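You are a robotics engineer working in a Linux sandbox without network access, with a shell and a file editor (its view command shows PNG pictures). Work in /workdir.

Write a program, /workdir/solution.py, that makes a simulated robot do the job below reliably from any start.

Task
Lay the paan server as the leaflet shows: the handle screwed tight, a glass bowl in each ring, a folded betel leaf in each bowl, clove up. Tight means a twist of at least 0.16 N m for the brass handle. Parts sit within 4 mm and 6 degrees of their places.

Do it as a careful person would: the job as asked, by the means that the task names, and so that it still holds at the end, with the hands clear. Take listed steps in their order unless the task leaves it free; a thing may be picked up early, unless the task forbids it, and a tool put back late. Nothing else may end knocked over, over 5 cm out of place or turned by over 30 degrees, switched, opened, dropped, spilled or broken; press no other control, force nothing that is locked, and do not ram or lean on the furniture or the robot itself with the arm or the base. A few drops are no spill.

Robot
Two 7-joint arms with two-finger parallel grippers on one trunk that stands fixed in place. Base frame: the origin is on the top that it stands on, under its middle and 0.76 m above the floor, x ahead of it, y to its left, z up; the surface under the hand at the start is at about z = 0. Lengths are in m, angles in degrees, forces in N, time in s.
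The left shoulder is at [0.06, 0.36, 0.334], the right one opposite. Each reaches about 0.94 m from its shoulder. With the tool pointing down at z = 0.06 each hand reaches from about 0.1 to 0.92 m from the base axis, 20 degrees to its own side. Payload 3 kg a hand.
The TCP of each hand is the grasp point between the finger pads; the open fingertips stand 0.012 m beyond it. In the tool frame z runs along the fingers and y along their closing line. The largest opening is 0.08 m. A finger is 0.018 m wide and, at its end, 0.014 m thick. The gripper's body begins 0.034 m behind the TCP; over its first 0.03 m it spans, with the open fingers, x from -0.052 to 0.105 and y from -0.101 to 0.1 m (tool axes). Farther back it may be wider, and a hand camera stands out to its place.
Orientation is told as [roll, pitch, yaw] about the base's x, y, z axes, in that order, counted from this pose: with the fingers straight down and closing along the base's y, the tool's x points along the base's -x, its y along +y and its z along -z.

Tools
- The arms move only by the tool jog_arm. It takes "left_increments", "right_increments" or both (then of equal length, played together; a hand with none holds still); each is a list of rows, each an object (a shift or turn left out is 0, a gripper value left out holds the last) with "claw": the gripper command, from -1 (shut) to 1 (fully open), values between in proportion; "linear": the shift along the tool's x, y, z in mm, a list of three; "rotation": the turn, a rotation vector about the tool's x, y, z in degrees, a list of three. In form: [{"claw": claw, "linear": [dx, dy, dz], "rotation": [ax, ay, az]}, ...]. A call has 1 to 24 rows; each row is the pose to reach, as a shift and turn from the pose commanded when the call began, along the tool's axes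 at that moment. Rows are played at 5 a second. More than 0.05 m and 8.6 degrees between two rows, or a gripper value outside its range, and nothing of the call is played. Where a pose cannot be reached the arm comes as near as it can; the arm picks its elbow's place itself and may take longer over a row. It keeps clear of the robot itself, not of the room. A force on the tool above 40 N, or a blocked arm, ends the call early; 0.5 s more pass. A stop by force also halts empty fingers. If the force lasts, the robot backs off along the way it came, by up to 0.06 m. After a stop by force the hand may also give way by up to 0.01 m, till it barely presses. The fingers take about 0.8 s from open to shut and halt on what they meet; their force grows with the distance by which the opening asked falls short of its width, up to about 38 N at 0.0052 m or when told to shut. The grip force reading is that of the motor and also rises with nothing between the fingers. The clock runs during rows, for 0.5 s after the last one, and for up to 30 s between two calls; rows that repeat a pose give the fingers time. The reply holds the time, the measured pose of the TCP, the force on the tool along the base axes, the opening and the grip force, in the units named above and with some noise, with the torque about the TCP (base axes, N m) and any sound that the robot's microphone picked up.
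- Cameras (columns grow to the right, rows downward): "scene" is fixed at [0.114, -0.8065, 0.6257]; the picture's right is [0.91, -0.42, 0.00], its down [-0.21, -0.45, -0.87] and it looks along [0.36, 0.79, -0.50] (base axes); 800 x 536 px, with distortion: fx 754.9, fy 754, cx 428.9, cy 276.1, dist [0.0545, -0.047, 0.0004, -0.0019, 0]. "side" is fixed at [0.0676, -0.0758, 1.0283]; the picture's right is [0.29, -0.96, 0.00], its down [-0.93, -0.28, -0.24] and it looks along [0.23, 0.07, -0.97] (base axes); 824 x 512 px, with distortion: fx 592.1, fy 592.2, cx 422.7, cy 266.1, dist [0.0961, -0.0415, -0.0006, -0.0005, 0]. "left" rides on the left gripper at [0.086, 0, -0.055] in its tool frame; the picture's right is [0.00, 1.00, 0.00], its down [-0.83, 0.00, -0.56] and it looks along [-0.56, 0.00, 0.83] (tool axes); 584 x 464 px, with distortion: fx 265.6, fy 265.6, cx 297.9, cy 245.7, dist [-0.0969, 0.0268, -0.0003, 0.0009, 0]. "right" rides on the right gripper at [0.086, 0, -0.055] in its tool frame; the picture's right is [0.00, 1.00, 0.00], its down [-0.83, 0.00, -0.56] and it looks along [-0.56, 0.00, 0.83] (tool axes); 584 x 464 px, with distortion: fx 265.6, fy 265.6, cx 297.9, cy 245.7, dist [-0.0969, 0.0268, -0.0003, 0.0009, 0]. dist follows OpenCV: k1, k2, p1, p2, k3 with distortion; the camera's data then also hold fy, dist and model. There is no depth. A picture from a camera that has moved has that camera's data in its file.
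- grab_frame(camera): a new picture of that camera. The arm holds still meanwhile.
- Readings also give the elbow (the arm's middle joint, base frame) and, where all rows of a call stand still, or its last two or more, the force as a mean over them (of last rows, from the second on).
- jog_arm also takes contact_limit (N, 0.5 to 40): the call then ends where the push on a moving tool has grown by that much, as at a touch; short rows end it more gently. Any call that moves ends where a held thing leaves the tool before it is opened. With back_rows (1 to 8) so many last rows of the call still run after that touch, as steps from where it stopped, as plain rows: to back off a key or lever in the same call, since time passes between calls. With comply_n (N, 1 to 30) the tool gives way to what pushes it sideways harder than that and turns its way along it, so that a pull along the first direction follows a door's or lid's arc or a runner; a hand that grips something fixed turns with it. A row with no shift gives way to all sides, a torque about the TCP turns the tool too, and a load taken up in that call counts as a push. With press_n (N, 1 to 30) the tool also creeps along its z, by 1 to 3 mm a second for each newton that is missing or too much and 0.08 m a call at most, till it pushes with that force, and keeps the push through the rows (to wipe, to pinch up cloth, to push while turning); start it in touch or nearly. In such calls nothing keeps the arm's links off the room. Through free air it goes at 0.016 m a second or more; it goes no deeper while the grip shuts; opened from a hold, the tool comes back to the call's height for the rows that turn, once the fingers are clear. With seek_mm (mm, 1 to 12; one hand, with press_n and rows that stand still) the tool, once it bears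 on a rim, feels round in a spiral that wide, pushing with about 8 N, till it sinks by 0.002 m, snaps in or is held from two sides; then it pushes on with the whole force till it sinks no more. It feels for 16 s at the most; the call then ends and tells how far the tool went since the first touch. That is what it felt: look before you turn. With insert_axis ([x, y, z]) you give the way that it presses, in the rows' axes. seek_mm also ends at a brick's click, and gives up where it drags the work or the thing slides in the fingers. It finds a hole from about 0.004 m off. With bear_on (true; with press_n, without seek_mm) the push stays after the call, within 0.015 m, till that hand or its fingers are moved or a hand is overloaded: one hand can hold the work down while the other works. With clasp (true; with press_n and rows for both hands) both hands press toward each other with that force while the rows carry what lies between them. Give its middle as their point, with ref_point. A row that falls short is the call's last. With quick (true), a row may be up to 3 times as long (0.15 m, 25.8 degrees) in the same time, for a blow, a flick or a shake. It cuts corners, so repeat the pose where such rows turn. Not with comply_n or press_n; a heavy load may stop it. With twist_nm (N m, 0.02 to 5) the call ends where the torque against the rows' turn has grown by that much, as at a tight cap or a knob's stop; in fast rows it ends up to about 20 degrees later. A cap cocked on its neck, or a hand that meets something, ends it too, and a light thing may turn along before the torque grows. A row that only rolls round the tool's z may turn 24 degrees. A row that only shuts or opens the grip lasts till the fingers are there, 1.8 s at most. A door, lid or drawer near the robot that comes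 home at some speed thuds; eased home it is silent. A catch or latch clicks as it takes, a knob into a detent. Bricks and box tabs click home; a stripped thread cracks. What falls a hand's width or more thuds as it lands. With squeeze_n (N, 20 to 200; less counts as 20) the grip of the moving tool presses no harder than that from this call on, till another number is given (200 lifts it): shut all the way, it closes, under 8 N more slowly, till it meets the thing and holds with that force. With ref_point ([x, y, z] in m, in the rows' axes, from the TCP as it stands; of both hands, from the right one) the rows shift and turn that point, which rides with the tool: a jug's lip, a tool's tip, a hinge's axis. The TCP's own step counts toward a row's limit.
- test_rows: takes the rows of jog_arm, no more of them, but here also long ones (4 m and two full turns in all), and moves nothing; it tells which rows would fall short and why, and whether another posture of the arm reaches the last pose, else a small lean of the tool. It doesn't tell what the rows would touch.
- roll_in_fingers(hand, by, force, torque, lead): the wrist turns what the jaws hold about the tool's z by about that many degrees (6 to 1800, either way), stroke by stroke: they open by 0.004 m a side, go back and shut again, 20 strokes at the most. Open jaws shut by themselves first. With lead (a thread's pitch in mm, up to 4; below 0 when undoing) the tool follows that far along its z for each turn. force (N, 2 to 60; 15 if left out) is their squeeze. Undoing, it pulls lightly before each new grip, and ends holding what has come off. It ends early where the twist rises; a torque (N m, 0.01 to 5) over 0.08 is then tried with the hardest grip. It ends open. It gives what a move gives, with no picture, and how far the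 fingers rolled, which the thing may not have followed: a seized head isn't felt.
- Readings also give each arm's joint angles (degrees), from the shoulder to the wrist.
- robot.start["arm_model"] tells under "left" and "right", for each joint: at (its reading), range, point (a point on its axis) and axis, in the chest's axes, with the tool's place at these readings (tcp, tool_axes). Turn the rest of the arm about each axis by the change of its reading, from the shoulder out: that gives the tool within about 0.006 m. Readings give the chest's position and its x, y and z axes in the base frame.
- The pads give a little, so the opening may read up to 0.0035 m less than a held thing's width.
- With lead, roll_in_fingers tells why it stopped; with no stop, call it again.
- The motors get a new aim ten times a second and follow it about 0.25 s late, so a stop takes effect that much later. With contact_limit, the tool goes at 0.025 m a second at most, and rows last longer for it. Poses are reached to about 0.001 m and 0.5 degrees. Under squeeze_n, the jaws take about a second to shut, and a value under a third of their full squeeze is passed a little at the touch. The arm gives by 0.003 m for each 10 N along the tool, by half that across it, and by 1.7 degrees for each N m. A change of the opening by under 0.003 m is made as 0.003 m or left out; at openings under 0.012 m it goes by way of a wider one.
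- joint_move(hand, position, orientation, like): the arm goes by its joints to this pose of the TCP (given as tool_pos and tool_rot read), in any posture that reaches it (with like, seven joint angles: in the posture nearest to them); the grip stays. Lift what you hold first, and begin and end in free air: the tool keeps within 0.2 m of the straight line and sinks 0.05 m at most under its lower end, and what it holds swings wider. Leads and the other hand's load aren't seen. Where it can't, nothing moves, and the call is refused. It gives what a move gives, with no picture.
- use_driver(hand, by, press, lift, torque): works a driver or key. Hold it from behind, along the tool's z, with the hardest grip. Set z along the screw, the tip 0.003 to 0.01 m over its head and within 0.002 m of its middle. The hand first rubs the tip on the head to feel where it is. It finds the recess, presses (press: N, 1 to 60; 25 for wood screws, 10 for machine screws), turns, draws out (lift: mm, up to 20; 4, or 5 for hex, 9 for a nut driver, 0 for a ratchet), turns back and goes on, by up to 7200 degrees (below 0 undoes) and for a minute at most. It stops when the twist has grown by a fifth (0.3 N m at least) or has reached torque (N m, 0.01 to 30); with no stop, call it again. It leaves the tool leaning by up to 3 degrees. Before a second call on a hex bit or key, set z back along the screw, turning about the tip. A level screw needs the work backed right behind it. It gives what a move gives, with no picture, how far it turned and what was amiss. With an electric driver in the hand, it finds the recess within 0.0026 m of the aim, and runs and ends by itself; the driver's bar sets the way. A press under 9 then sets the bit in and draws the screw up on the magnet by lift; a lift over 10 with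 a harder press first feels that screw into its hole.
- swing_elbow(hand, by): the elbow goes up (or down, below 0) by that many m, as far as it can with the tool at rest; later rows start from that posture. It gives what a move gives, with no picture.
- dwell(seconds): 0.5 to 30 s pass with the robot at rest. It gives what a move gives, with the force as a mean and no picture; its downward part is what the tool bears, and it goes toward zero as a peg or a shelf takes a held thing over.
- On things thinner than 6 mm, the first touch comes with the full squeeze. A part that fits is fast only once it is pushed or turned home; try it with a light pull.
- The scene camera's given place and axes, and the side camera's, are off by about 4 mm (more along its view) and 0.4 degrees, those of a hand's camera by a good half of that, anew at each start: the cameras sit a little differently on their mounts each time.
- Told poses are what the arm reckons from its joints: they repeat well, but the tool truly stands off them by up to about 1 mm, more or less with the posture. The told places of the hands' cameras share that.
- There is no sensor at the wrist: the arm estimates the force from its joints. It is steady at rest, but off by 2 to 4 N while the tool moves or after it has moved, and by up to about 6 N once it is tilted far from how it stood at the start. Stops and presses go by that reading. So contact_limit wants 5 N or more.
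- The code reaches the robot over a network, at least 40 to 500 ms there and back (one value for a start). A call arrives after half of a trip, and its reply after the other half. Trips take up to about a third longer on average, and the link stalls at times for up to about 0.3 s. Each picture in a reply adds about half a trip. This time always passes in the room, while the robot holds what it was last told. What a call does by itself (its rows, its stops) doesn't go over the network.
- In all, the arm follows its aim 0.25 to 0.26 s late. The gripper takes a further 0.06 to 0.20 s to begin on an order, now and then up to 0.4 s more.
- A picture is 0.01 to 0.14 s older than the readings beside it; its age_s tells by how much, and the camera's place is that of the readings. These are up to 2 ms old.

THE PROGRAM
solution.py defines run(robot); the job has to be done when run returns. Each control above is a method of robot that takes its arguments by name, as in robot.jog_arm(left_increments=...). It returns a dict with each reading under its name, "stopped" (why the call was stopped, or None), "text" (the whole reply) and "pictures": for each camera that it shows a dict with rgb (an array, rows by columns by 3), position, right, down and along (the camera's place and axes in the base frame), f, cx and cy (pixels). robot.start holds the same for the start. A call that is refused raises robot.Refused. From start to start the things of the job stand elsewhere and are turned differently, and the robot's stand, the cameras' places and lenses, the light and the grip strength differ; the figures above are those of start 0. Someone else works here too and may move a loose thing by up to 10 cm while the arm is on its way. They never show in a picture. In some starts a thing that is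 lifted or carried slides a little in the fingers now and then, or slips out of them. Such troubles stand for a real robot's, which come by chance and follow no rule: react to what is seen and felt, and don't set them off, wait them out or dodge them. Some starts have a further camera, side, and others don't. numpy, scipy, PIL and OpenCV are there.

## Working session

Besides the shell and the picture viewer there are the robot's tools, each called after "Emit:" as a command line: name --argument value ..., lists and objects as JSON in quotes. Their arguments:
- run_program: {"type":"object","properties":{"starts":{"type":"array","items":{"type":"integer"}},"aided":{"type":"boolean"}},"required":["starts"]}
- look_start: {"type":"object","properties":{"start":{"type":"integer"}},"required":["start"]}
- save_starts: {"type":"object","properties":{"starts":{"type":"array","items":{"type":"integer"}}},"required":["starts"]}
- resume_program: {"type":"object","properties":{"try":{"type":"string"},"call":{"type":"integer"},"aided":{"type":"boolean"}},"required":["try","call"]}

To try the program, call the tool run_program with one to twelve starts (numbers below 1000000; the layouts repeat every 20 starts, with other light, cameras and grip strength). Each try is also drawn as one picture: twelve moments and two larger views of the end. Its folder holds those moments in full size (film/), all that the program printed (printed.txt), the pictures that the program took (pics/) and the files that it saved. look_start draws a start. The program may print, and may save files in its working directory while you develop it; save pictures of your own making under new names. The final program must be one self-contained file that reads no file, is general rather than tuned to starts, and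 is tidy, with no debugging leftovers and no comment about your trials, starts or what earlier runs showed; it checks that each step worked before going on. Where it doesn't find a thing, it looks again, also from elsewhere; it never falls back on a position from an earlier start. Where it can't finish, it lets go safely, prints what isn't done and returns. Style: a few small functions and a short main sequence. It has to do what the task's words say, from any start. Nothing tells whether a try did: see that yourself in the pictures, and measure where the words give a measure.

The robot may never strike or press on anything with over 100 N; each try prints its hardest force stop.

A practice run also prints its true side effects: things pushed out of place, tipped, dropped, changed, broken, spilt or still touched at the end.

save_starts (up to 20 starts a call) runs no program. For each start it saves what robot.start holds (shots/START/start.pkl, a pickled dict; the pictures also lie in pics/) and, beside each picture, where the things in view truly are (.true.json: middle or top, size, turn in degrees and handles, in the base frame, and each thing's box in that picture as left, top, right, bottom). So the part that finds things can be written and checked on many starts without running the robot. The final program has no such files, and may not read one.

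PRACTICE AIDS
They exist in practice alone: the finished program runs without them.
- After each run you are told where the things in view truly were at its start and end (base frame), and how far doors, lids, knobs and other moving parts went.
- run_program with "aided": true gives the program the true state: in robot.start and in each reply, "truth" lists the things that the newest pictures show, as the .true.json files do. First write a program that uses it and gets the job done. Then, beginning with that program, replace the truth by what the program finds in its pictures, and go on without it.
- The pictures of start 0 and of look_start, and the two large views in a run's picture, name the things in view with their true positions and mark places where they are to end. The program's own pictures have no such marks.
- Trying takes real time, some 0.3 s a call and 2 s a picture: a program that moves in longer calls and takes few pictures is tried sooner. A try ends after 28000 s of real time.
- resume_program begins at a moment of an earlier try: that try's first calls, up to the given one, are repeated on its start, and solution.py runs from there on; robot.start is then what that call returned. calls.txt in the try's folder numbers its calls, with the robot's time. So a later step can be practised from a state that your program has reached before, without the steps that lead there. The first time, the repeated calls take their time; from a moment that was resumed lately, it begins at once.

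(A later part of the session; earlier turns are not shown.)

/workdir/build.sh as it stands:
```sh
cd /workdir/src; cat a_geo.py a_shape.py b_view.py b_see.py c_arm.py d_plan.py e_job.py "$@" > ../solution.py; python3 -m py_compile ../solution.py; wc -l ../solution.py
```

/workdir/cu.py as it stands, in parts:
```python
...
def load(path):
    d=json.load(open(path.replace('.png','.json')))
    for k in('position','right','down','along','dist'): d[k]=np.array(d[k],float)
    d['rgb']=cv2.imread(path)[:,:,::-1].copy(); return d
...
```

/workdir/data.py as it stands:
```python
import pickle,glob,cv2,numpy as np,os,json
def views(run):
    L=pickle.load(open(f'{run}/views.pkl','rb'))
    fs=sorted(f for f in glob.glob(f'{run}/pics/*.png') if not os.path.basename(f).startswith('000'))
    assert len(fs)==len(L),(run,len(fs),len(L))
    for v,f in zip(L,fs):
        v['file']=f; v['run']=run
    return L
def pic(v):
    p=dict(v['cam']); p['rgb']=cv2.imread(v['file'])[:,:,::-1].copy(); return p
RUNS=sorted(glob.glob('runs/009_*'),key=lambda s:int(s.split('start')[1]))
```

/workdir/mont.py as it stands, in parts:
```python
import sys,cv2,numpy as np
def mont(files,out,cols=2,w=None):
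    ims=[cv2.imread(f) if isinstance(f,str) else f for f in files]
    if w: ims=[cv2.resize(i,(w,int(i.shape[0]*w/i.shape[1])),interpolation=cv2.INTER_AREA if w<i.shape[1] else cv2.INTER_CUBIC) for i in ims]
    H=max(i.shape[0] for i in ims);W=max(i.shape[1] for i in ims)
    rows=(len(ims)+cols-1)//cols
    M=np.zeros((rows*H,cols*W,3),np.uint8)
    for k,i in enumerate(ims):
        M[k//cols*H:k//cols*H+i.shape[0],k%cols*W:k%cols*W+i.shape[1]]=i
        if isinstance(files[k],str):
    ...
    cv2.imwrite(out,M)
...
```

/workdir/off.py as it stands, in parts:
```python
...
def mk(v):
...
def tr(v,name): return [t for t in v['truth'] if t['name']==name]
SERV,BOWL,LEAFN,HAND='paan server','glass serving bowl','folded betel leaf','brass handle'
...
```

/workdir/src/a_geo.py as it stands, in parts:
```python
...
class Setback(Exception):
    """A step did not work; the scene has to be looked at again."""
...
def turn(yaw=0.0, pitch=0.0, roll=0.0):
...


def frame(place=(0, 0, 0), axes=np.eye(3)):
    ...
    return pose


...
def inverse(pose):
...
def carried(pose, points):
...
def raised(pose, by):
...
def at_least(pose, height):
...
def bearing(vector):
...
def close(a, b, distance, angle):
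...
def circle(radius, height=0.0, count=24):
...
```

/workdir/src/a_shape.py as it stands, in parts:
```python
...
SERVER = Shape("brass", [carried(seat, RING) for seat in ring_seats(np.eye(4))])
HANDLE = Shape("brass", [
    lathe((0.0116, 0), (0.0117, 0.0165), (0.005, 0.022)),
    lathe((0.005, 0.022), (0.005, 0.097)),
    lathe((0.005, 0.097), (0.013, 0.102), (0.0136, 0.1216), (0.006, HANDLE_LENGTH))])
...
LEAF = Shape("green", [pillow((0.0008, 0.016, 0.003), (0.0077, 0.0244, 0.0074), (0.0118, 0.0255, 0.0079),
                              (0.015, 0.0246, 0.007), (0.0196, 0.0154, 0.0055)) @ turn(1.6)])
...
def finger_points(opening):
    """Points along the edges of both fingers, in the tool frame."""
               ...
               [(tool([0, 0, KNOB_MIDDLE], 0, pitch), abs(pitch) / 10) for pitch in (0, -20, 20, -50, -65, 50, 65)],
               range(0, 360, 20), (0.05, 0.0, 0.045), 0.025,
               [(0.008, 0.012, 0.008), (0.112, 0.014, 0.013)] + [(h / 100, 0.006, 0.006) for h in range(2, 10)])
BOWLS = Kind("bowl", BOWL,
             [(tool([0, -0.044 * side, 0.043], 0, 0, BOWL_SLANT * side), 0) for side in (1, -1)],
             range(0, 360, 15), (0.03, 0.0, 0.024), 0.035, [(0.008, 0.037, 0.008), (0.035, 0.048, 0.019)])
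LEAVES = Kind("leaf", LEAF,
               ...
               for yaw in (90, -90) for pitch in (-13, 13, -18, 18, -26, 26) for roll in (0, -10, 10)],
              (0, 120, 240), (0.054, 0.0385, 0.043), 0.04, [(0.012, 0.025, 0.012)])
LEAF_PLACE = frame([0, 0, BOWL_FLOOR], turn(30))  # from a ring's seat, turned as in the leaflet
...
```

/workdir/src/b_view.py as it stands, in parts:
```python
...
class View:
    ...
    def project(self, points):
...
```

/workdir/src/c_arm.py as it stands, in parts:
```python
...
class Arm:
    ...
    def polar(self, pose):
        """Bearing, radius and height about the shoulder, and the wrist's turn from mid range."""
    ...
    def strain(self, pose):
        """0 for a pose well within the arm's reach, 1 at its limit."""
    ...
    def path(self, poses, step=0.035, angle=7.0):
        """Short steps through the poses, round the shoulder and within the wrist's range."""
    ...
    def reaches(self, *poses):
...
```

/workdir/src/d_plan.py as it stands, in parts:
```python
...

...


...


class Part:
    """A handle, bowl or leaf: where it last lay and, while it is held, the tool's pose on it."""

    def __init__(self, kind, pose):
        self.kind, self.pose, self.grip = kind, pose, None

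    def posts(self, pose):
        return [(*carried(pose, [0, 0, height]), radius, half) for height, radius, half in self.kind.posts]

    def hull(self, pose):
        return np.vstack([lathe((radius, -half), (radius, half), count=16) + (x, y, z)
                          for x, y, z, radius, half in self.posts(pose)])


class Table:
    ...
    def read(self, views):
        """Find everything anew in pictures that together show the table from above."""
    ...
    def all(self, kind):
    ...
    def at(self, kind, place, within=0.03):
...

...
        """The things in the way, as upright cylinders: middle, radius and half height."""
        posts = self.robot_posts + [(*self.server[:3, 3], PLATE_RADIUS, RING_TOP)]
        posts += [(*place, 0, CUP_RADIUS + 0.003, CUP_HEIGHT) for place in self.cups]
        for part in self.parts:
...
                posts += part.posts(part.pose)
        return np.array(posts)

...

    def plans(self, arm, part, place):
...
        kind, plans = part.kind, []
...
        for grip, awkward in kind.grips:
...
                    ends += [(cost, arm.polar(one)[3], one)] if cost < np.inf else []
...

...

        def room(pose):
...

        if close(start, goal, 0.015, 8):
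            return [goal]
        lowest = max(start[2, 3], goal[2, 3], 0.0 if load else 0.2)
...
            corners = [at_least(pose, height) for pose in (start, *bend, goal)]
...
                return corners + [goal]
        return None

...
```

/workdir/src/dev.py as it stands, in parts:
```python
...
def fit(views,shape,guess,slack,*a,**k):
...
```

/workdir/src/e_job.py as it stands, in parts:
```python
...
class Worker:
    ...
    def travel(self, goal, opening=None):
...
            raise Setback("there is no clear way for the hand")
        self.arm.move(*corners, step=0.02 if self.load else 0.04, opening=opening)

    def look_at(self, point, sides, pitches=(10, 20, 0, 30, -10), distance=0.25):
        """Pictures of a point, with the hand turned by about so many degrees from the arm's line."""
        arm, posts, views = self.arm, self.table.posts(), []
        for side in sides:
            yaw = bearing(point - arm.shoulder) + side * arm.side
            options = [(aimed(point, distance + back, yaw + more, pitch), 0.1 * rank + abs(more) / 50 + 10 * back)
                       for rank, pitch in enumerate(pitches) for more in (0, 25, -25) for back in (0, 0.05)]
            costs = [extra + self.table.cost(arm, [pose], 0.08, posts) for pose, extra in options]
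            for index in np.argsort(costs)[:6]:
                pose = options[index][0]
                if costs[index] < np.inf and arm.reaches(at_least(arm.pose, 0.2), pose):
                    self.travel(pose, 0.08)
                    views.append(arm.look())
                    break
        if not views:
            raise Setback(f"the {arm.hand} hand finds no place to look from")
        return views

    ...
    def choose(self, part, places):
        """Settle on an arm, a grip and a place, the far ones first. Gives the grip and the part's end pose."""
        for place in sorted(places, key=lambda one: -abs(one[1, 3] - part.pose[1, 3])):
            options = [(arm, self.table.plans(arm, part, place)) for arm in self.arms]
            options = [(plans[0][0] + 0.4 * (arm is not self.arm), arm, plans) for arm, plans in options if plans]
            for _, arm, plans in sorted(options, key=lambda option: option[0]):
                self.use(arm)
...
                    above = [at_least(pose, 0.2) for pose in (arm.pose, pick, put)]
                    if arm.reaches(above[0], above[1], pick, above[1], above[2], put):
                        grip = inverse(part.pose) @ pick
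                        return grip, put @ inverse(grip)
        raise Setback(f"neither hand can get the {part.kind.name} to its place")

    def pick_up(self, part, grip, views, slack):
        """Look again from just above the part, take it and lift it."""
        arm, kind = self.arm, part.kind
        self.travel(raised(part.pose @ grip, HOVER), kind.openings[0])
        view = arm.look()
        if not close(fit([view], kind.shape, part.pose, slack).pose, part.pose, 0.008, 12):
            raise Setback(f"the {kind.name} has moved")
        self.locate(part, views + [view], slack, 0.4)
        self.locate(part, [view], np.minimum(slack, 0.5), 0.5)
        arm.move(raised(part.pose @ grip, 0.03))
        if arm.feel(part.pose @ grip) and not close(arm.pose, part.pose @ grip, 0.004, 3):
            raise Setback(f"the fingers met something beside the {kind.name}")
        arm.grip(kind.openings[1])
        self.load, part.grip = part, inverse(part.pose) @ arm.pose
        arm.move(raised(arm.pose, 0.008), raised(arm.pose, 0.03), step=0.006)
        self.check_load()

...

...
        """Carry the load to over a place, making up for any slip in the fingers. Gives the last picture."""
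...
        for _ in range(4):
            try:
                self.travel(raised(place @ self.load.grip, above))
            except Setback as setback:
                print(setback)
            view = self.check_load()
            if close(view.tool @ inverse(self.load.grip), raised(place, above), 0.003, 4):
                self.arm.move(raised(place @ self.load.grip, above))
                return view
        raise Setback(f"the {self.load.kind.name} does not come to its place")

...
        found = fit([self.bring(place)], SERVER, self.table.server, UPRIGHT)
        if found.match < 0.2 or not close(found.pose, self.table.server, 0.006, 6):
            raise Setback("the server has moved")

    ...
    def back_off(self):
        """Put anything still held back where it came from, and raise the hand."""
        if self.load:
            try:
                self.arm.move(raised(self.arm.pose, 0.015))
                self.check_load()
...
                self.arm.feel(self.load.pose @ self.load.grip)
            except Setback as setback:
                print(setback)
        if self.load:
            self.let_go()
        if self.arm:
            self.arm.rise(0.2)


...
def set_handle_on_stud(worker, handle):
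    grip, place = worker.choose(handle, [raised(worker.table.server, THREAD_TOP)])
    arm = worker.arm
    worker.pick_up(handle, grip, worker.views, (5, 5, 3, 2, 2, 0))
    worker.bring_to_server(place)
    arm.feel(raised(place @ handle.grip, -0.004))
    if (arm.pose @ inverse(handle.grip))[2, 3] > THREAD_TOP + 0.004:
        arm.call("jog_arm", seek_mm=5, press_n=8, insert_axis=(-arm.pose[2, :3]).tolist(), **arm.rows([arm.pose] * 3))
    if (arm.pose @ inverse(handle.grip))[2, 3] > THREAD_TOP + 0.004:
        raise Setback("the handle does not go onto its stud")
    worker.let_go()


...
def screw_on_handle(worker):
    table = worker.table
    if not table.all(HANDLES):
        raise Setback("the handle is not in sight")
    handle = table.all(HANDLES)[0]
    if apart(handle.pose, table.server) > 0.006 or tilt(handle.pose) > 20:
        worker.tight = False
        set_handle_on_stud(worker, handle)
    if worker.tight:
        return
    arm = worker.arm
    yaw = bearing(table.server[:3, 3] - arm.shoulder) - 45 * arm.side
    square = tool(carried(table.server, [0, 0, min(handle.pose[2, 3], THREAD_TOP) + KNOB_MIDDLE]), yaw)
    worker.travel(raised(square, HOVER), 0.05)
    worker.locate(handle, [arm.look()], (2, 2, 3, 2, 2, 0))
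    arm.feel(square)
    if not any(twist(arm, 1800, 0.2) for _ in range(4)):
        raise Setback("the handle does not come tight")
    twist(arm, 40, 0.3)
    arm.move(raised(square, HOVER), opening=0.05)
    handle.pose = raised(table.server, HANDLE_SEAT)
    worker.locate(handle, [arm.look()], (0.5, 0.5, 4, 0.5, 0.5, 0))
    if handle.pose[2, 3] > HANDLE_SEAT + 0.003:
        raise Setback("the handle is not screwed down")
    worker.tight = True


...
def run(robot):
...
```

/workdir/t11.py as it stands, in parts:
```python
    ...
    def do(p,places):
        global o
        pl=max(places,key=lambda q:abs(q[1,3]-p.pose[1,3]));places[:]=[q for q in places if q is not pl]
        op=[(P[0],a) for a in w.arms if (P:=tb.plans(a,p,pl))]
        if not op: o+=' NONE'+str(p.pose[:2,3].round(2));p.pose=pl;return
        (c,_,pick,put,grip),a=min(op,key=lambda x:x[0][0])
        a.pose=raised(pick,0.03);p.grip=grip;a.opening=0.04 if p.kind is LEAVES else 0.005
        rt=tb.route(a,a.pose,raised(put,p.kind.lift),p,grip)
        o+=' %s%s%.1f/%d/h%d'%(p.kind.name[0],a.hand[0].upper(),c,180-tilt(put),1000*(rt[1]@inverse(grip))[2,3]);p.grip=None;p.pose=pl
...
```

```bash
cd /workdir; python3 - <<'E'
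s=open('src/d_plan.py').read()
a=s.index("    def plans(")
s=s[:a]+'''    def plans(self, arm, part, place):
        """The ways for an arm to take a part to a place, the easiest and lowest first."""
        kind, plans = part.kind, []
        around = self.posts(part), self.posts(part, self.at(BOWLS, place))
        for grip, awkward in kind.grips:
            picks, puts = [], []
            for pose, posts, ends in zip((part.pose, place), around, (picks, puts)):
                for one in (pose @ frame(axes=turn(yaw)) @ grip for yaw in kind.turns):
                    cost = self.cost(arm, [one, raised(one, 0.025)], kind.openings[0], posts)
                    ends += [(cost, arm.polar(one)[3], one)] * (cost < np.inf)
            for cost, last, put in puts:
                plans += cheapest([Plan(awkward + cost + more + (abs(first - last) + abs(first) / 3) / 250, arm, pick, put, grip)
                                   for more, first, pick in picks])[:1]
        plans, best = cheapest(plans)[:24], np.inf
        for index, plan in enumerate(plans):
            start, goal = raised(plan.pick, 0.03), raised(plan.put, kind.lift)
            way = self.route(arm, start, goal, part, plan.grip) if plan.cost < best else None
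            plans[index] = plan._replace(cost=plan.cost + (25 * (way[0] - goal)[2, 3] if way else 2))
            best = min(best, plans[index].cost)
        return cheapest(plans)

    def route(self, arm, start, goal, load=None, grip=None):
        """Corners of a clear way, or None: a low one with a load, else one above everything."""
        posts, fingers = self.posts(load), finger_points(load.kind.openings[0] if load else 0.08)

        def room(pose):
            held = [load.hull(pose @ inverse(grip))] if load else []
            return self.room(np.vstack([arm.hull(pose), carried(pose, fingers), *held]), posts)

        if close(start, goal, 0.015, 8):
            return [goal]
        lowest = max(start[2, 3], goal[2, 3], 0.0 if load else 0.2)
        needed = np.clip(min(room(at_least(end, lowest)) for end in (start, goal)) - 0.003, 0.005, 0.015)
        bends = [[]] + ([[bend] for bend in self.bends(goal, grip)] if load else [])
        for height, bend in itertools.product(lowest + np.arange(0, 0.16, 0.02), bends):
            corners = [at_least(pose, height) for pose in (start, *bend, goal)]
            if all(room(pose) > needed and (not bend or arm.strain(pose) < 0.9)
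                   for spacing in (0.07, 0.012) for pose in arm.path(corners, spacing, 400 * spacing)[::-1]):
                return corners + [goal]
        return None

    def bends(self, goal, grip):
        """Poses from which a load can come round the server's handle to its goal."""
        end = (goal @ inverse(grip))[:3, 3]
        outward = bearing(end - self.server[:3, 3])
        for swing, radius, side, follow in itertools.product((25, 55, 90), (0.095, 0.135), (1, -1), (0, 1)):
            place = self.server[:3, 3] + turn(outward + swing * side) @ [radius, 0, end[2]]
            yield frame(place, turn(swing * side * follow)) @ frame(-end) @ goal
'''
s=s.replace("def posts(self, skip=()):","def posts(self, *skip):").replace("if part not in skip and part.grip is None:","if part not in skip:")
s=s.replace('''class Part:''','''Plan = namedtuple("Plan", "cost arm pick put grip")


def cheapest(plans):
    return sorted(plans, key=lambda plan: plan.cost)


class Part:''')
s=s.replace("* (cost < np.inf)","if cost < np.inf else []")
open('src/d_plan.py','w').write(s)
s=open('src/e_job.py').read()
s=s.replace('''        corners = self.table.route(self.arm, goal, self.load)
''','''        corners = self.table.route(self.arm, self.arm.pose, goal, self.load, self.load and self.load.grip)
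        if not corners:
            raise Setback("there is no clear way for the hand")
''')
s=s.replace("arm.reaches(*self.table.route(arm, pose, None))","arm.reaches(at_least(arm.pose, 0.2), pose)")
s=s.replace("for _, _, pick, put in plans[:10]:","for _, _, pick, put, _ in plans[:12]:")
s=s.replace("bring_to_server(place, 0.025)","bring_to_server(place)").replace("bring_to_server(place, 0.035)","bring_to_server(place)").replace("bring_to_server(place, 0.04)","bring_to_server(place)")
s=s.replace('''    def bring_to_server(self, place, above):
        found = fit([self.bring(place, above)]''','''    def bring_to_server(self, place):
        found = fit([self.bring(place)]''')
s=s.replace('''def bring(self, place, above):''','''def bring(self, place):''').replace('''        for _ in range(4):
            try:
                self.travel(raised(place''','''        above = self.load.kind.lift
        for _ in range(4):
            try:
                self.travel(raised(place''').replace("self.bring(self.load.pose, 0.03)","self.bring(self.load.pose)")
s=s.replace("raised(part.pose @ grip, kind.lift)","raised(part.pose @ grip, HOVER)").replace("BOWLS.lift","HOVER").replace("raised(square, 0.045)","raised(square, HOVER)")
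open('src/e_job.py','w').write(s)
s=open('src/a_shape.py').read()
s=s.replace("(0.05, 0.0, 0.045), 0.04,","(0.05, 0.0, 0.045), 0.025,").replace("(0.03, 0.0, 0.024), 0.045","(0.03, 0.0, 0.024), 0.035").replace("0.043), 0.05, [","0.043), 0.04, [")
s+="HOVER = 0.047  # the hand's height over a grip for a last look\n"
open('src/a_shape.py','w').write(s)
s=open('t11.py').read()
s=s.replace("(c,grip,pick,put),a=","(c,_,pick,put,grip),a=").replace("tb.route(a,raised(put,{'leaf':.04,'bowl':.035,'handle':.025}[p.kind.name]),p)","tb.route(a,a.pose,raised(put,p.kind.lift),p,grip)")
open('t11.py','w').write(s)
E
sh build.sh dev.py; python3 t11.py
```

```text
1081 ../solution.py
0:  hL0.0/0/h44 bR1.4/12/h51 bR1.1/12/h51 bR1.1/12/h51 lL2.3/17/h87 lL1.5/17/h87 lR2.1/13/h87 5.4
1:  hR0.0/0/h44 bR2.1/12/h51 bR1.1/12/h51 bR1.1/12/h51 lL4.2/13/h107 lL2.0/17/h87 lL1.4/17/h87 3.7
2:  hL0.0/0/h44 bR2.1/12/h51 bR1.1/12/h51 bR1.1/12/h51 lL4.6/13/h87 lL1.4/13/h87 lL1.4/17/h87 3.4
3:  hR0.0/0/h44 bR1.6/12/h51 bR1.2/12/h51 bR1.1/12/h51 lR2.1/17/h87 lR2.0/13/h87 lR0.9/18/h87 4.4
4:  hR0.0/0/h44 bR1.8/12/h51 bR1.2/12/h51 bR1.1/12/h51 lR3.1/17/h87 lL1.4/17/h87 lL1.8/17/h87 3.6
5:  hR0.0/0/h44 bR1.8/12/h51 bR1.2/12/h51 bR1.7/12/h51 lR2.0/17/h87 lR1.4/17/h87 lR1.3/17/h87 4.3
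6:  hL0.0/0/h43 bR1.5/12/h51 bR1.1/12/h51 bR1.1/12/h51 lL5.2/16/h107 lL2.1/17/h87 lL1.6/17/h87 3.6
7:  hL0.1/0/h44 bR1.2/12/h51 bR1.1/12/h51 bR1.1/12/h51 lR4.4/17/h87 lL1.3/17/h87 lL1.4/17/h87 2.7
8:  hR0.0/0/h44 bR1.5/12/h51 bR1.1/12/h51 bL1.1/12/h51 lL4.5/16/h87 lL1.5/17/h87 lL2.2/17/h87 5.3
9:  hL0.0/0/h43 bR1.5/12/h51 bR1.1/12/h51 bR1.1/12/h51 lR4.4/17/h87 lL1.3/17/h87 lL1.7/17/h87 4.2
10:  hR0.0/0/h44 bR1.8/12/h51 bR1.2/12/h51 bR1.7/12/h51 lR3.3/17/h107 lL1.0/17/h87 lL2.0/17/h87 4.0
11:  hR0.0/0/h44 bR1.8/12/h51 bR1.2/12/h51 bR1.7/12/h51 lR2.0/17/h87 lR1.4/13/h87 lR0.9/18/h87 3.7
12:  hL0.0/0/h44 bR1.4/12/h51 bR1.1/12/h51 bR1.1/12/h51 lR3.2/26/h107 lL1.5/17/h87 lR1.4/17/h87 4.2
13:  hL0.0/0/h44 bR2.1/12/h51 bR1.1/12/h51 bR1.1/12/h51 lL5.3/13/h107 lL1.3/13/h87 lL2.2/17/h87 3.7
14:  hL0.0/0/h44 bR2.2/12/h51 bR1.1/12/h51 bR1.1/12/h51 lL4.9/13/h87 lL2.3/13/h87 lL1.5/17/h87 3.2
15:  hL0.0/0/h44 bR1.4/12/h51 bR1.1/12/h51 bR1.1/12/h51 lL2.8/13/h87 lR3.1/16/h87 lR2.1/13/h87 6.2
16:  hR0.0/0/h44 bR1.7/12/h51 bR1.2/12/h51 bR1.6/12/h51 lR1.9/17/h107 lL2.0/17/h87 lL1.3/17/h87 4.1
17:  hR0.0/0/h44 bR1.4/12/h51 bR1.1/12/h51 bL1.1/12/h51 lL2.1/13/h107 lL1.4/17/h87 lL1.9/17/h87 4.9
18:  hL0.0/0/h44 bR1.4/12/h51 bR1.1/12/h51 bR1.1/12/h51 lL2.9/13/h107 lL1.4/17/h87 lL1.9/17/h87 6.0
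19:  hR0.0/0/h44 bR1.6/12/h51 bR1.2/12/h51 bR1.1/12/h51 lR2.3/17/h87 lR2.5/13/h87 lR1.5/17/h87 4.8
```

Emit:
run_program --starts '[20,21]' --aided true

```text
start 20: the program ran to its end; ended at 454 s after 131 calls; force stops 0; side effects: none; picture: runs/010_start20/film.png
truly, at the start (base frame, m): paan server middle [0.305, 0.005, 0.016], turned -90.0 degrees; glass serving bowl middle [0.237, 0.2, 0.035], turned -90.0 degrees; folded betel leaf middle [0.273, -0.147, 0.02], turned 110.0 degrees; glass serving bowl middle [0.355, 0.2, 0.035], turned -50.0 degrees; folded betel leaf middle [0.344, -0.209, 0.02], turned 120.0 degrees; glass serving bowl middle [0.473, 0.2, 0.035], turned -10.0 degrees; folded betel leaf middle [0.456, -0.121, 0.015], turned 156.0 degrees; brass handle middle [0.47, -0.188, 0.071], turned -90.0 degrees; lid middle [0.6, -0.43, 0.093], turned -102.0 degrees; honey jar middle [0.6, -0.43, 0.048], turned -102.0 degrees; steel cup of rock sugar middle [0.47, -0.305, 0.02], turned -90.0 degrees; leaflet middle [0.649, -0.016, 0.133], turned -88.0 degrees; steel cup of cardamom pods middle [0.415, -0.385, 0.02], turned -90.0 degrees; steel cup of fennel seeds middle [0.38, -0.3, 0.02], turned -90.0 degrees; lid middle [0.56, -0.6, 0.059], turned -12.0 degrees; food box middle [0.56, -0.6, 0.03], turned -12.0 degrees
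truly, at the end (base frame, m): paan server middle [0.305, 0.005, 0.016], turned -90.0 degrees; glass serving bowl middle [0.237, 0.2, 0.035], turned -90.0 degrees; folded betel leaf middle [0.272, -0.147, 0.02], turned 110.0 degrees; glass serving bowl middle [0.355, 0.2, 0.035], turned -50.0 degrees; folded betel leaf middle [0.344, -0.209, 0.02], turned 120.0 degrees; glass serving bowl middle [0.473, 0.2, 0.035], turned -10.0 degrees; folded betel leaf middle [0.456, -0.121, 0.015], turned 156.0 degrees; brass handle middle [0.305, 0.005, 0.082], turned -50.0 degrees; side plate middle [0.31, -0.585, 0.01], turned -90.0 degrees; napkin middle [0.31, 0.635, 0.002], its own corners [[0.233, 0.703, 0.001], [0.232, 0.697, 0.002], [0.237, 0.698, 0.003], [0.239, 0.7, 0.004]], 27% lying open; lid middle [0.56, -0.6, 0.059], turned -12.0 degrees; fresh betel leaf middle [0.399, 0.444, 0.005], its own corners [[0.341, 0.461, 0.004], [0.356, 0.402, 0.006], [0.412, 0.412, 0.005], [0.395, 0.479, 0.004]], 100% lying open; food box middle [0.56, -0.6, 0.03], turned -12.0 degrees; water jug middle [0.64, 0.61, 0.105], turned -125.0 degrees; steel thali middle [0.37, 0.41, 0.012], turned -90.0 degrees; lid middle [0.6, -0.43, 0.093], turned -102.0 degrees

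   call 55 t 201.4 ['fingers rolled: 40.0']
 fit 57 screw_on_handle r 1 m0.57 handle [305   5  18] t0.4 err [-0.1  0.6 -1.2] T0
SETBACK the handle is not where it was expected
 survey 68 4.9s stand 0.554 cups 6 [('h', 305, 6, 19, 0), ('l', 274, -149, 9, 2), ('l', 345, -211, 9, 3), ('l', 459, -127, 4, 19), ('b', 238, 201, 8, 0), ('b', 473, 200, 8, 0), ('b', 355, 201, 8, 0)]
 fit 71 screw_on_handle l 1 m0.67 handle [306   8  20] t1.3 err [ 0.1  1.5 -0. ] T0
   call 73 t 248.1 ['fingers rolled: 2.0', 'stopped: the twist at the wrist rose to the torque asked for']
   call 74 t 264.1 ['fingers rolled: 40.0']
 fit 76 screw_on_handle l 1 m0.55 handle [304   6  19] t0.2 err [-1.   0.6 -0.3] T0
SETBACK the handle is not where it was expected
 survey 86 5.4s stand 0.554 cups 6 [('h', 305, 6, 19, 0), ('l', 345, -211, 10, 4), ('l', 459, -126, 4, 19), ('l', 274, -149, 10, 4), ('b', 473, 201, 8, 0), ('b', 237, 201, 8, 0), ('b', 355, 201, 8, 0)]
 fit 88 screw_on_handle r 1 m0.66 handle [305   4  18] t1.2 err [ 0.3  0.4 -1.7] T0
   call 90 t 311.2 ['fingers rolled: 0.0', 'stopped: the twist at the wrist rose to the torque asked for']
   call 91 t 325.9 ['fingers rolled: 40.0']
 fit 93 screw_on_handle r 1 m0.59 handle [304   6  18] t0.4 err [-0.3  0.8 -1.4] T0
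SETBACK the handle is not where it was expected
 survey 103 6.1s stand 0.554 cups 6 [('h', 305, 6, 19, 0), ('l', 345, -211, 9, 2), ('l', 274, -149, 9, 3), ('l', 459, -126, 4, 17), ('b', 237, 201, 8, 0), ('b', 473, 200, 8, 0), ('b', 355, 201, 8, 0)]
 fit 105 screw_on_handle l 1 m0.63 handle [305   8  19] t1.3 err [-0.5  1.3 -0.2] T0
   call 107 t 374.5 ['fingers rolled: 2.0', 'stopped: the twist at the wrist rose to the torque asked for']
   call 108 t 389.6 ['fingers rolled: 40.0']
 fit 110 screw_on_handle l 1 m0.57 handle [304   6  19] t0.1 err [-1.   0.5 -0.1] T0
SETBACK the handle is not where it was expected
 survey 121 4.9s stand 0.555 cups 6 [('h', 305, 6, 19, 0), ('l', 345, -211, 9, 3), ('l', 274, -149, 9, 3), ('l', 460, -127, 4, 21), ('b', 237, 201, 8, 0), ('b', 474, 200, 8, 0), ('b', 355, 201, 8, 0)]
 fit 123 screw_on_handle r 1 m0.68 handle [305   4  18] t1.2 err [-0.1  0.6 -1.6] T0
   call 125 t 438.3 ['fingers rolled: 0.0', 'stopped: the twist at the wrist rose to the torque asked for']
   call 126 t 445.7 ['fingers rolled: 40.0']
 fit 128 screw_on_handle r 1 m0.60 handle [304   6  18] t0.5 err [-0.6  0.8 -1.5] T0
SETBACK the handle is not where it was expected
END calls 131 pics 41 clock 454.4 real 607

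start 21: the program ran to its end; ended at 214 s after 106 calls; force stops 0; side effects: none; picture: runs/010_start21/film.png
truly, at the start (base frame, m): paan server middle [0.255, 0.005, 0.016], turned -90.0 degrees; glass serving bowl middle [0.187, 0.2, 0.035], turned -90.0 degrees; folded betel leaf middle [0.13, -0.153, 0.015], turned 174.0 degrees; glass serving bowl middle [0.305, 0.2, 0.035], turned -50.0 degrees; folded betel leaf middle [0.269, -0.183, 0.02], turned -18.0 degrees; glass serving bowl middle [0.423, 0.2, 0.035], turned -10.0 degrees; folded betel leaf middle [0.344, -0.192, 0.02], turned 29.0 degrees; brass handle middle [0.42, -0.188, 0.071], turned -90.0 degrees; lid middle [0.55, -0.43, 0.093], turned -102.0 degrees; honey jar middle [0.55, -0.43, 0.048], turned -102.0 degrees; leaflet middle [0.593, -0.03, 0.133], turned -90.0 degrees; lid middle [0.51, -0.6, 0.059], turned -12.0 degrees; steel cup of cardamom pods middle [0.365, -0.385, 0.02], turned -90.0 degrees; steel cup of rock sugar middle [0.42, -0.305, 0.02], turned -90.0 degrees; food box middle [0.51, -0.6, 0.03], turned -12.0 degrees; steel cup of fennel seeds middle [0.33, -0.3, 0.02], turned -90.0 degrees
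truly, at the end (base frame, m): paan server middle [0.255, 0.005, 0.016], turned -90.0 degrees; glass serving bowl middle [0.187, 0.2, 0.035], turned -90.0 degrees; folded betel leaf middle [0.13, -0.153, 0.015], turned 174.0 degrees; glass serving bowl middle [0.305, 0.2, 0.035], turned -50.0 degrees; folded betel leaf middle [0.269, -0.183, 0.02], turned -18.0 degrees; glass serving bowl middle [0.423, 0.2, 0.035], turned -10.0 degrees; folded betel leaf middle [0.344, -0.192, 0.02], turned 29.0 degrees; brass handle middle [0.255, 0.005, 0.087], turned -53.0 degrees; lid middle [0.51, -0.6, 0.059], turned -12.0 degrees; side plate middle [0.26, -0.585, 0.01], turned -90.0 degrees; napkin middle [0.26, 0.635, 0.002], its own corners [[0.183, 0.703, 0.001], [0.182, 0.697, 0.002], [0.187, 0.698, 0.003], [0.189, 0.7, 0.004]], 27% lying open; water jug middle [0.59, 0.61, 0.105], turned -125.0 degrees; food box middle [0.51, -0.6, 0.03], turned -12.0 degrees; lid middle [0.55, -0.43, 0.093], turned -102.0 degrees; fresh betel leaf middle [0.349, 0.444, 0.005], its own corners [[0.291, 0.461, 0.004], [0.306, 0.402, 0.006], [0.362, 0.412, 0.005], [0.345, 0.479, 0.004]], 100% lying open; steel thali middle [0.32, 0.41, 0.012], turned -90.0 degrees
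 -0.5] T0
 fit 35 pick_up r 5 m0.95 handle [ 420 -189    8] t0.3 err [-0.3 -0.6 -0.8] T0
 fit 35 pick_up r 1 m0.99 handle [ 419 -189    8] t0.2 err [-0.9 -0.6 -0.9] T0
 grip 38 r 0.0 -> 0.0274 22.2 [ 0.4191 -0.188   0.12  ] [0.3, 0.1, 60.1] [0.1, -0.5, 1.6]
 fit 40 check_load r 1 m0.83 handle [ 418 -189   39] t0.2 err [-0.9 -0.7  0.9] T0
 fit 42 check_load r 1 m0.62 handle [256   4  48] t0.7 err [-0.5 -2.5  1.8] T0
 fit 42 check_load r 1 m0.60 handle [256   5  48] t0.6 err [-0.6 -1.9  1.1] T0
 fit 42 check_load r 1 m0.52 handle [258 -11  50] t6.5 err [  0.6 -10.2   3.4] T0
 fit 42 check_load r 1 m0.47 handle [255  13  47] t4.3 err [-1.1  2.2  0.5] T0
 fit 42 check_load r 1 m0.36 handle [266 -29  54] t16.0 err [  4.4 -18.7   5.5] T0
 fit 42 check_load r 1 m0.52 handle [255  39  50] t17.1 err [-1.5 14.3  1. ] T0
 fit 43 bring_to_server r 1 m0.84 server [254   4   0] t0.0 err [-0.7 -1.2  0. ] T0
 grip 45 r 0.045 -> 0.0451 0.1 [0.2547 0.0055 0.1357] [0.4, 1.0, 100.0] [-0.4, 0.3, 0.9]
 fit 47 screw_on_handle r 1 m0.59 handle [256   0  24] t1.8 err [ 0.2 -3.  -0.5] T0
SETBACK the handle is not where it was expected
 survey 58 5.6s stand 0.497 cups 6 [('h', 255, 4, 23, 0), ('l', 340, -194, 9, 2), ('l', 265, -182, 9, 3), ('l', 138, -154, 6, 18), ('b', 187, 200, 8, 0), ('b', 423, 200, 8, 0), ('b', 305, 200, 8, 0)]
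 fit 61 screw_on_handle l 1 m0.59 handle [255   7  23] t1.7 err [-0.1 -0.4 -1.6] T0
SETBACK the handle is not where it was expected
 survey 73 5.7s stand 0.497 cups 6 [('h', 255, 4, 23, 0), ('l', 340, -194, 8, 3), ('l', 265, -182, 8, 3), ('l', 138, -154, 5, 20), ('b', 188, 200, 8, 0), ('b', 423, 200, 8, 0), ('b', 305, 200, 8, 0)]
 fit 76 screw_on_handle r 1 m0.55 handle [255   2  23] t0.9 err [-0.5 -1.6 -1.2] T0
SETBACK the handle is not where it was expected
 survey 87 5.6s stand 0.499 cups 6 [('h', 255, 4, 23, 0), ('l', 340, -194, 9, 2), ('l', 265, -182, 8, 3), ('l', 138, -154, 6, 18), ('b', 188, 200, 8, 0), ('b', 305, 200, 8, 0), ('b', 423, 200, 8, 0)]
 fit 90 screw_on_handle l 1 m0.53 handle [255   5  23] t0.9 err [-0.1 -0.6 -1. ] T0
SETBACK the handle is not where it was expected
 survey 101 4.9s stand 0.497 cups 6 [('h', 255, 4, 23, 0), ('l', 340, -194, 8, 3), ('l', 265, -182, 8, 3), ('l', 138, -154, 5, 18), ('b', 187, 200, 8, 0), ('b', 423, 200, 8, 0), ('b', 305, 200, 8, 0)]
 fit 104 screw_on_handle r 1 m0.59 handle [255   3  23] t0.6 err [-0.4 -1.6 -1.1] T0
SETBACK the handle is not where it was expected
END calls 106 pics 34 clock 214.3 real 259
```

```bash
cd /workdir; for f in runs/010_*/printed.txt; do echo $f; cut -c1-220 $f | head -90; done
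```

```text
runs/010_start20/printed.txt
 fit 15 survey l 5 m0.90 server [304   5   0] t0.1 err [-1.2  0.2 -0.1] T0
 fit 31 survey r 5 m0.90 server [305   6  -1] t0.1 err [-0.4  1.1 -0.6] T0
 survey 31 4.9s stand 0.554 cups 6 [('h', 469, -187, 9, 0), ('l', 346, -211, 10, 2), ('l', 275, -149, 10, 5), ('l', 459, -126, 4, 16), ('b', 237, 201, 8, 0), ('b', 474, 200, 8, 0), ('b', 355, 201, 8, 0)]
 fit 34 pick_up r 1 m0.99 handle [ 470 -187    8] t0.3 err [-0.1  0.4 -0.3] T0
 fit 34 pick_up r 5 m0.99 handle [ 469 -187    8] t0.2 err [-0.4  0.4 -0.1] T0
 fit 34 pick_up r 1 m0.99 handle [ 470 -187    8] t0.3 err [-0.3  0.3 -0.1] T0
 grip 37 r 0.0 -> 0.0271 31.8 [ 0.47   -0.1878  0.1208] [0.2, -0.3, 60.3] [1.2, 0.5, 1.3]
 fit 39 check_load r 1 m0.80 handle [ 469 -188   39] t0.7 err [-0.5 -1.1  1.1] T0
 fit 41 check_load r 1 m0.61 handle [304   6  50] t0.3 err [ 0.4 -1.1  1.5] T1
 fit 41 check_load r 1 m0.61 handle [304   7  49] t0.4 err [0.4 0.1 0.2] T1
 fit 41 check_load r 1 m0.62 handle [308  -9  52] t7.2 err [ 2.6 -8.5  3.2] T1
 fit 41 check_load r 1 m0.46 handle [303  16  49] t4.6 err [-0.4  4.2  0.1] T1
 fit 41 check_load r 1 m0.43 handle [313 -24  56] t14.3 err [  4.8 -16.1   5.3] T1
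 fit 41 check_load r 1 m0.54 handle [305  39  52] t16.1 err [ 0.3 14.9  0.6] T1
 fit 43 check_load r 1 m0.68 handle [301  20  49] t7.4 err [ 1.3 -1.2  1.1] T7
 fit 43 check_load r 1 m0.36 handle [305   5  49] t0.4 err [ 3.3 -8.   1.1] T7
 fit 43 check_load r 1 m0.56 handle [308 -11  50] t7.4 err [  5.2 -15.8   2.4] T7
 fit 43 check_load r 1 m0.71 handle [301  20  49] t7.5 err [ 1.2 -0.4  0.7] T7
 fit 45 check_load r 1 m0.63 handle [304   7  48] t0.1 err [ 0.4 -0.5  0.8] T1
 fit 45 check_load r 1 m0.61 handle [304   7  48] t0.1 err [ 0.3 -0.1  0.3] T1
 fit 45 check_load r 1 m0.62 handle [308  -9  51] t7.0 err [ 2.6 -8.6  3.1] T1
 fit 45 check_load r 1 m0.50 handle [303  16  47] t4.4 err [-0.4  4.1 -0.2] T1
 fit 45 check_load r 1 m0.36 handle [315 -26  55] t15.7 err [  5.6 -16.9   5.4] T1
 fit 45 check_load r 1 m0.54 handle [305  40  51] t16.6 err [ 0.2 15.3  0.5] T1
 fit 46 bring_to_server r 1 m0.82 server [305   6   0] t0.0 err [-0.3  0.8  0. ] T0
 grip 48 r 0.045 -> 0.0451 0.1 [0.3051 0.0056 0.1371] [0.0, 0.3, 100.3] [1.0, -0.2, 0.6]
 fit 51 screw_on_handle r 1 m0.61 handle [306   2  23] t1.8 err [ 0.6 -0.8 -1.1] T0
   call 53 t 140.4 ['fingers rolled: 1040.0']
   call 54 t 186.5 ['fingers rolled: 389.0', 'stopped: the twist at the wrist rose to the torque asked for']
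   call 55 t 201.4 ['fingers rolled: 40.0']
 fit 57 screw_on_handle r 1 m0.57 handle [305   5  18] t0.4 err [-0.1  0.6 -1.2] T0
SETBACK the handle is not where it was expected
 survey 68 4.9s stand 0.554 cups 6 [('h', 305, 6, 19, 0), ('l', 274, -149, 9, 2), ('l', 345, -211, 9, 3), ('l', 459, -127, 4, 19), ('b', 238, 201, 8, 0), ('b', 473, 200, 8, 0), ('b', 355, 201, 8, 0)]
 fit 71 screw_on_handle l 1 m0.67 handle [306   8  20] t1.3 err [ 0.1  1.5 -0. ] T0
   call 73 t 248.1 ['fingers rolled: 2.0', 'stopped: the twist at the wrist rose to the torque asked for']
   call 74 t 264.1 ['fingers rolled: 40.0']
 fit 76 screw_on_handle l 1 m0.55 handle [304   6  19] t0.2 err [-1.   0.6 -0.3] T0
SETBACK the handle is not where it was expected
 survey 86 5.4s stand 0.554 cups 6 [('h', 305, 6, 19, 0), ('l', 345, -211, 10, 4), ('l', 459, -126, 4, 19), ('l', 274, -149, 10, 4), ('b', 473, 201, 8, 0), ('b', 237, 201, 8, 0), ('b', 355, 201, 8, 0)]
 fit 88 screw_on_handle r 1 m0.66 handle [305   4  18] t1.2 err [ 0.3  0.4 -1.7] T0
   call 90 t 311.2 ['fingers rolled: 0.0', 'stopped: the twist at the wrist rose to the torque asked for']
   call 91 t 325.9 ['fingers rolled: 40.0']
 fit 93 screw_on_handle r 1 m0.59 handle [304   6  18] t0.4 err [-0.3  0.8 -1.4] T0
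SETBACK the handle is not where it was expected
 survey 103 6.1s stand 0.554 cups 6 [('h', 305, 6, 19, 0), ('l', 345, -211, 9, 2), ('l', 274, -149, 9, 3), ('l', 459, -126, 4, 17), ('b', 237, 201, 8, 0), ('b', 473, 200, 8, 0), ('b', 355, 201, 8, 0)]
 fit 105 screw_on_handle l 1 m0.63 handle [305   8  19] t1.3 err [-0.5  1.3 -0.2] T0
   call 107 t 374.5 ['fingers rolled: 2.0', 'stopped: the twist at the wrist rose to the torque asked for']
   call 108 t 389.6 ['fingers rolled: 40.0']
 fit 110 screw_on_handle l 1 m0.57 handle [304   6  19] t0.1 err [-1.   0.5 -0.1] T0
SETBACK the handle is not where it was expected
 survey 121 4.9s stand 0.555 cups 6 [('h', 305, 6, 19, 0), ('l', 345, -211, 9, 3), ('l', 274, -149, 9, 3), ('l', 460, -127, 4, 21), ('b', 237, 201, 8, 0), ('b', 474, 200, 8, 0), ('b', 355, 201, 8, 0)]
 fit 123 screw_on_handle r 1 m0.68 handle [305   4  18] t1.2 err [-0.1  0.6 -1.6] T0
   call 125 t 438.3 ['fingers rolled: 0.0', 'stopped: the twist at the wrist rose to the torque asked for']
   call 126 t 445.7 ['fingers rolled: 40.0']
 fit 128 screw_on_handle r 1 m0.60 handle [304   6  18] t0.5 err [-0.6  0.8 -1.5] T0
SETBACK the handle is not where it was expected
END calls 131 pics 41 clock 454.4 real 607
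runs/010_start21/printed.txt
 fit 16 survey l 5 m0.91 server [255   5   0] t0.1 err [-0.1 -0.4 -0.4] T0
 fit 32 survey r 5 m0.92 server [254   4   0] t0.1 err [-0.7 -1.1 -0.4] T0
 survey 32 5.4s stand 0.497 cups 6 [('h', 420, -189, 8, 0), ('l', 340, -194, 8, 3), ('l', 265, -182, 7, 3), ('l', 138, -154, 5, 19), ('b', 188, 200, 8, 0), ('b', 423, 199, 8, 0), ('b', 305, 200, 8, 0)]
 fit 35 pick_up r 1 m0.99 handle [ 419 -189    8] t0.1 err [-1.1 -0.8 -0.5] T0
 fit 35 pick_up r 5 m0.95 handle [ 420 -189    8] t0.3 err [-0.3 -0.6 -0.8] T0
 fit 35 pick_up r 1 m0.99 handle [ 419 -189    8] t0.2 err [-0.9 -0.6 -0.9] T0
 grip 38 r 0.0 -> 0.0274 22.2 [ 0.4191 -0.188   0.12  ] [0.3, 0.1, 60.1] [0.1, -0.5, 1.6]
 fit 40 check_load r 1 m0.83 handle [ 418 -189   39] t0.2 err [-0.9 -0.7  0.9] T0
 fit 42 check_load r 1 m0.62 handle [256   4  48] t0.7 err [-0.5 -2.5  1.8] T0
 fit 42 check_load r 1 m0.60 handle [256   5  48] t0.6 err [-0.6 -1.9  1.1] T0
 fit 42 check_load r 1 m0.52 handle [258 -11  50] t6.5 err [  0.6 -10.2   3.4] T0
 fit 42 check_load r 1 m0.47 handle [255  13  47] t4.3 err [-1.1  2.2  0.5] T0
 fit 42 check_load r 1 m0.36 handle [266 -29  54] t16.0 err [  4.4 -18.7   5.5] T0
 fit 42 check_load r 1 m0.52 handle [255  39  50] t17.1 err [-1.5 14.3  1. ] T0
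 fit 43 bring_to_server r 1 m0.84 server [254   4   0] t0.0 err [-0.7 -1.2  0. ] T0
 grip 45 r 0.045 -> 0.0451 0.1 [0.2547 0.0055 0.1357] [0.4, 1.0, 100.0] [-0.4, 0.3, 0.9]
 fit 47 screw_on_handle r 1 m0.59 handle [256   0  24] t1.8 err [ 0.2 -3.  -0.5] T0
SETBACK the handle is not where it was expected
 survey 58 5.6s stand 0.497 cups 6 [('h', 255, 4, 23, 0), ('l', 340, -194, 9, 2), ('l', 265, -182, 9, 3), ('l', 138, -154, 6, 18), ('b', 187, 200, 8, 0), ('b', 423, 200, 8, 0), ('b', 305, 200, 8, 0)]
 fit 61 screw_on_handle l 1 m0.59 handle [255   7  23] t1.7 err [-0.1 -0.4 -1.6] T0
SETBACK the handle is not where it was expected
 survey 73 5.7s stand 0.497 cups 6 [('h', 255, 4, 23, 0), ('l', 340, -194, 8, 3), ('l', 265, -182, 8, 3), ('l', 138, -154, 5, 20), ('b', 188, 200, 8, 0), ('b', 423, 200, 8, 0), ('b', 305, 200, 8, 0)]
 fit 76 screw_on_handle r 1 m0.55 handle [255   2  23] t0.9 err [-0.5 -1.6 -1.2] T0
SETBACK the handle is not where it was expected
 survey 87 5.6s stand 0.499 cups 6 [('h', 255, 4, 23, 0), ('l', 340, -194, 9, 2), ('l', 265, -182, 8, 3), ('l', 138, -154, 6, 18), ('b', 188, 200, 8, 0), ('b', 305, 200, 8, 0), ('b', 423, 200, 8, 0)]
 fit 90 screw_on_handle l 1 m0.53 handle [255   5  23] t0.9 err [-0.1 -0.6 -1. ] T0
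SETBACK the handle is not where it was expected
 survey 101 4.9s stand 0.497 cups 6 [('h', 255, 4, 23, 0), ('l', 340, -194, 8, 3), ('l', 265, -182, 8, 3), ('l', 138, -154, 5, 18), ('b', 187, 200, 8, 0), ('b', 423, 200, 8, 0), ('b', 305, 200, 8, 0)]
 fit 104 screw_on_handle r 1 m0.59 handle [255   3  23] t0.6 err [-0.4 -1.6 -1.1] T0
SETBACK the handle is not where it was expected
END calls 106 pics 34 clock 214.3 real 259
```

```bash
cd /workdir; cat >> off.py <<'E'
SH=None
def fits(run): return pickle.load(open(run+'/fits.pkl','rb'))
def at(run,n):
    v=[v for v in views(run) if v['call']<=n][-1]; w=mk(v)
    m=[f['mount'] for f in fits(run) if f['hand']==v['hand']]
    if m: w.arm.mount=m[-1]
    return w
SHAPES=(SERVER,HANDLE,BOWL,LEAF)
def showfit(run,n,z=1):
    w=at(run,n);f=max([f for f in fits(run) if f['n']==n],key=lambda f:f['match']);sh=SHAPES[f['shape']]
    im=cv2.resize(w.bgr,None,fx=z,fy=z,interpolation=cv2.INTER_CUBIC)
    pts,px,out,ok=(rim_edges if sh is BOWL else edges)(w,sh,f['pose'],0.0003)
    for p,o in zip(w.project(carried(f['pose'],pts)),ok): cv2.circle(im,tuple(np.rint((p+.5)*z-.5).astype(int)),1,(255,255,0) if o else (255,0,255),-1)
    cv2.putText(im,'%s %d m%.2f'%(run[5:],n,f['match']),(3,14),0,0.5,(0,255,255));return im
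E
python3 - <<'E'
from off import *
for r in('runs/010_start20','runs/010_start21'):
    print([(v['call'],t['yaw'],t['tilt'],t['foot_top_z'][0]) for v in views(r) for t in tr(v,HAND) if 'survey' not in v['stack']])
r='runs/010_start20'
mont([showfit(r,n) for n in(39,41,43,51,57,71)],'v/a.png',3)
E
sed -n 50,58p runs/010_start20/calls.txt | cut -c1-250
```

```text
[(34, -90.0, 0, 0.008), (39, -90.0, 0, 0.037), (41, -50.0, 1, 0.049), (43, -50.0, 7, 0.046), (45, -50.0, 1, 0.047), (51, -50.0, 0, 0.024), (57, -50.0, 0, 0.019), (71, -50.0, 0, 0.019), (76, -50.0, 0, 0.019), (88, -50.0, 0, 0.019), (93, -50.0, 0, 0.019), (105, -50.0, 0, 0.019), (110, -50.0, 0, 0.019), (123, -50.0, 0, 0.019), (128, -50.0, 0, 0.019)]
[(35, -90.0, 0, 0.008), (40, -90.0, 0, 0.038), (42, -50.0, 0, 0.046), (47, -53.0, 0, 0.024), (61, -53.0, 0, 0.024), (76, -53.0, 0, 0.024), (90, -53.0, 0, 0.024), (104, -53.0, 0, 0.024)]
50 73.0 s jog_arm
51 73.1 s grab_frame
52 76.2 s jog_arm
53 140.4 s roll_in_fingers
54 186.5 s roll_in_fingers
55 201.4 s roll_in_fingers
56 202.6 s jog_arm
57 202.7 s grab_frame
58 203.6 s jog_arm
```

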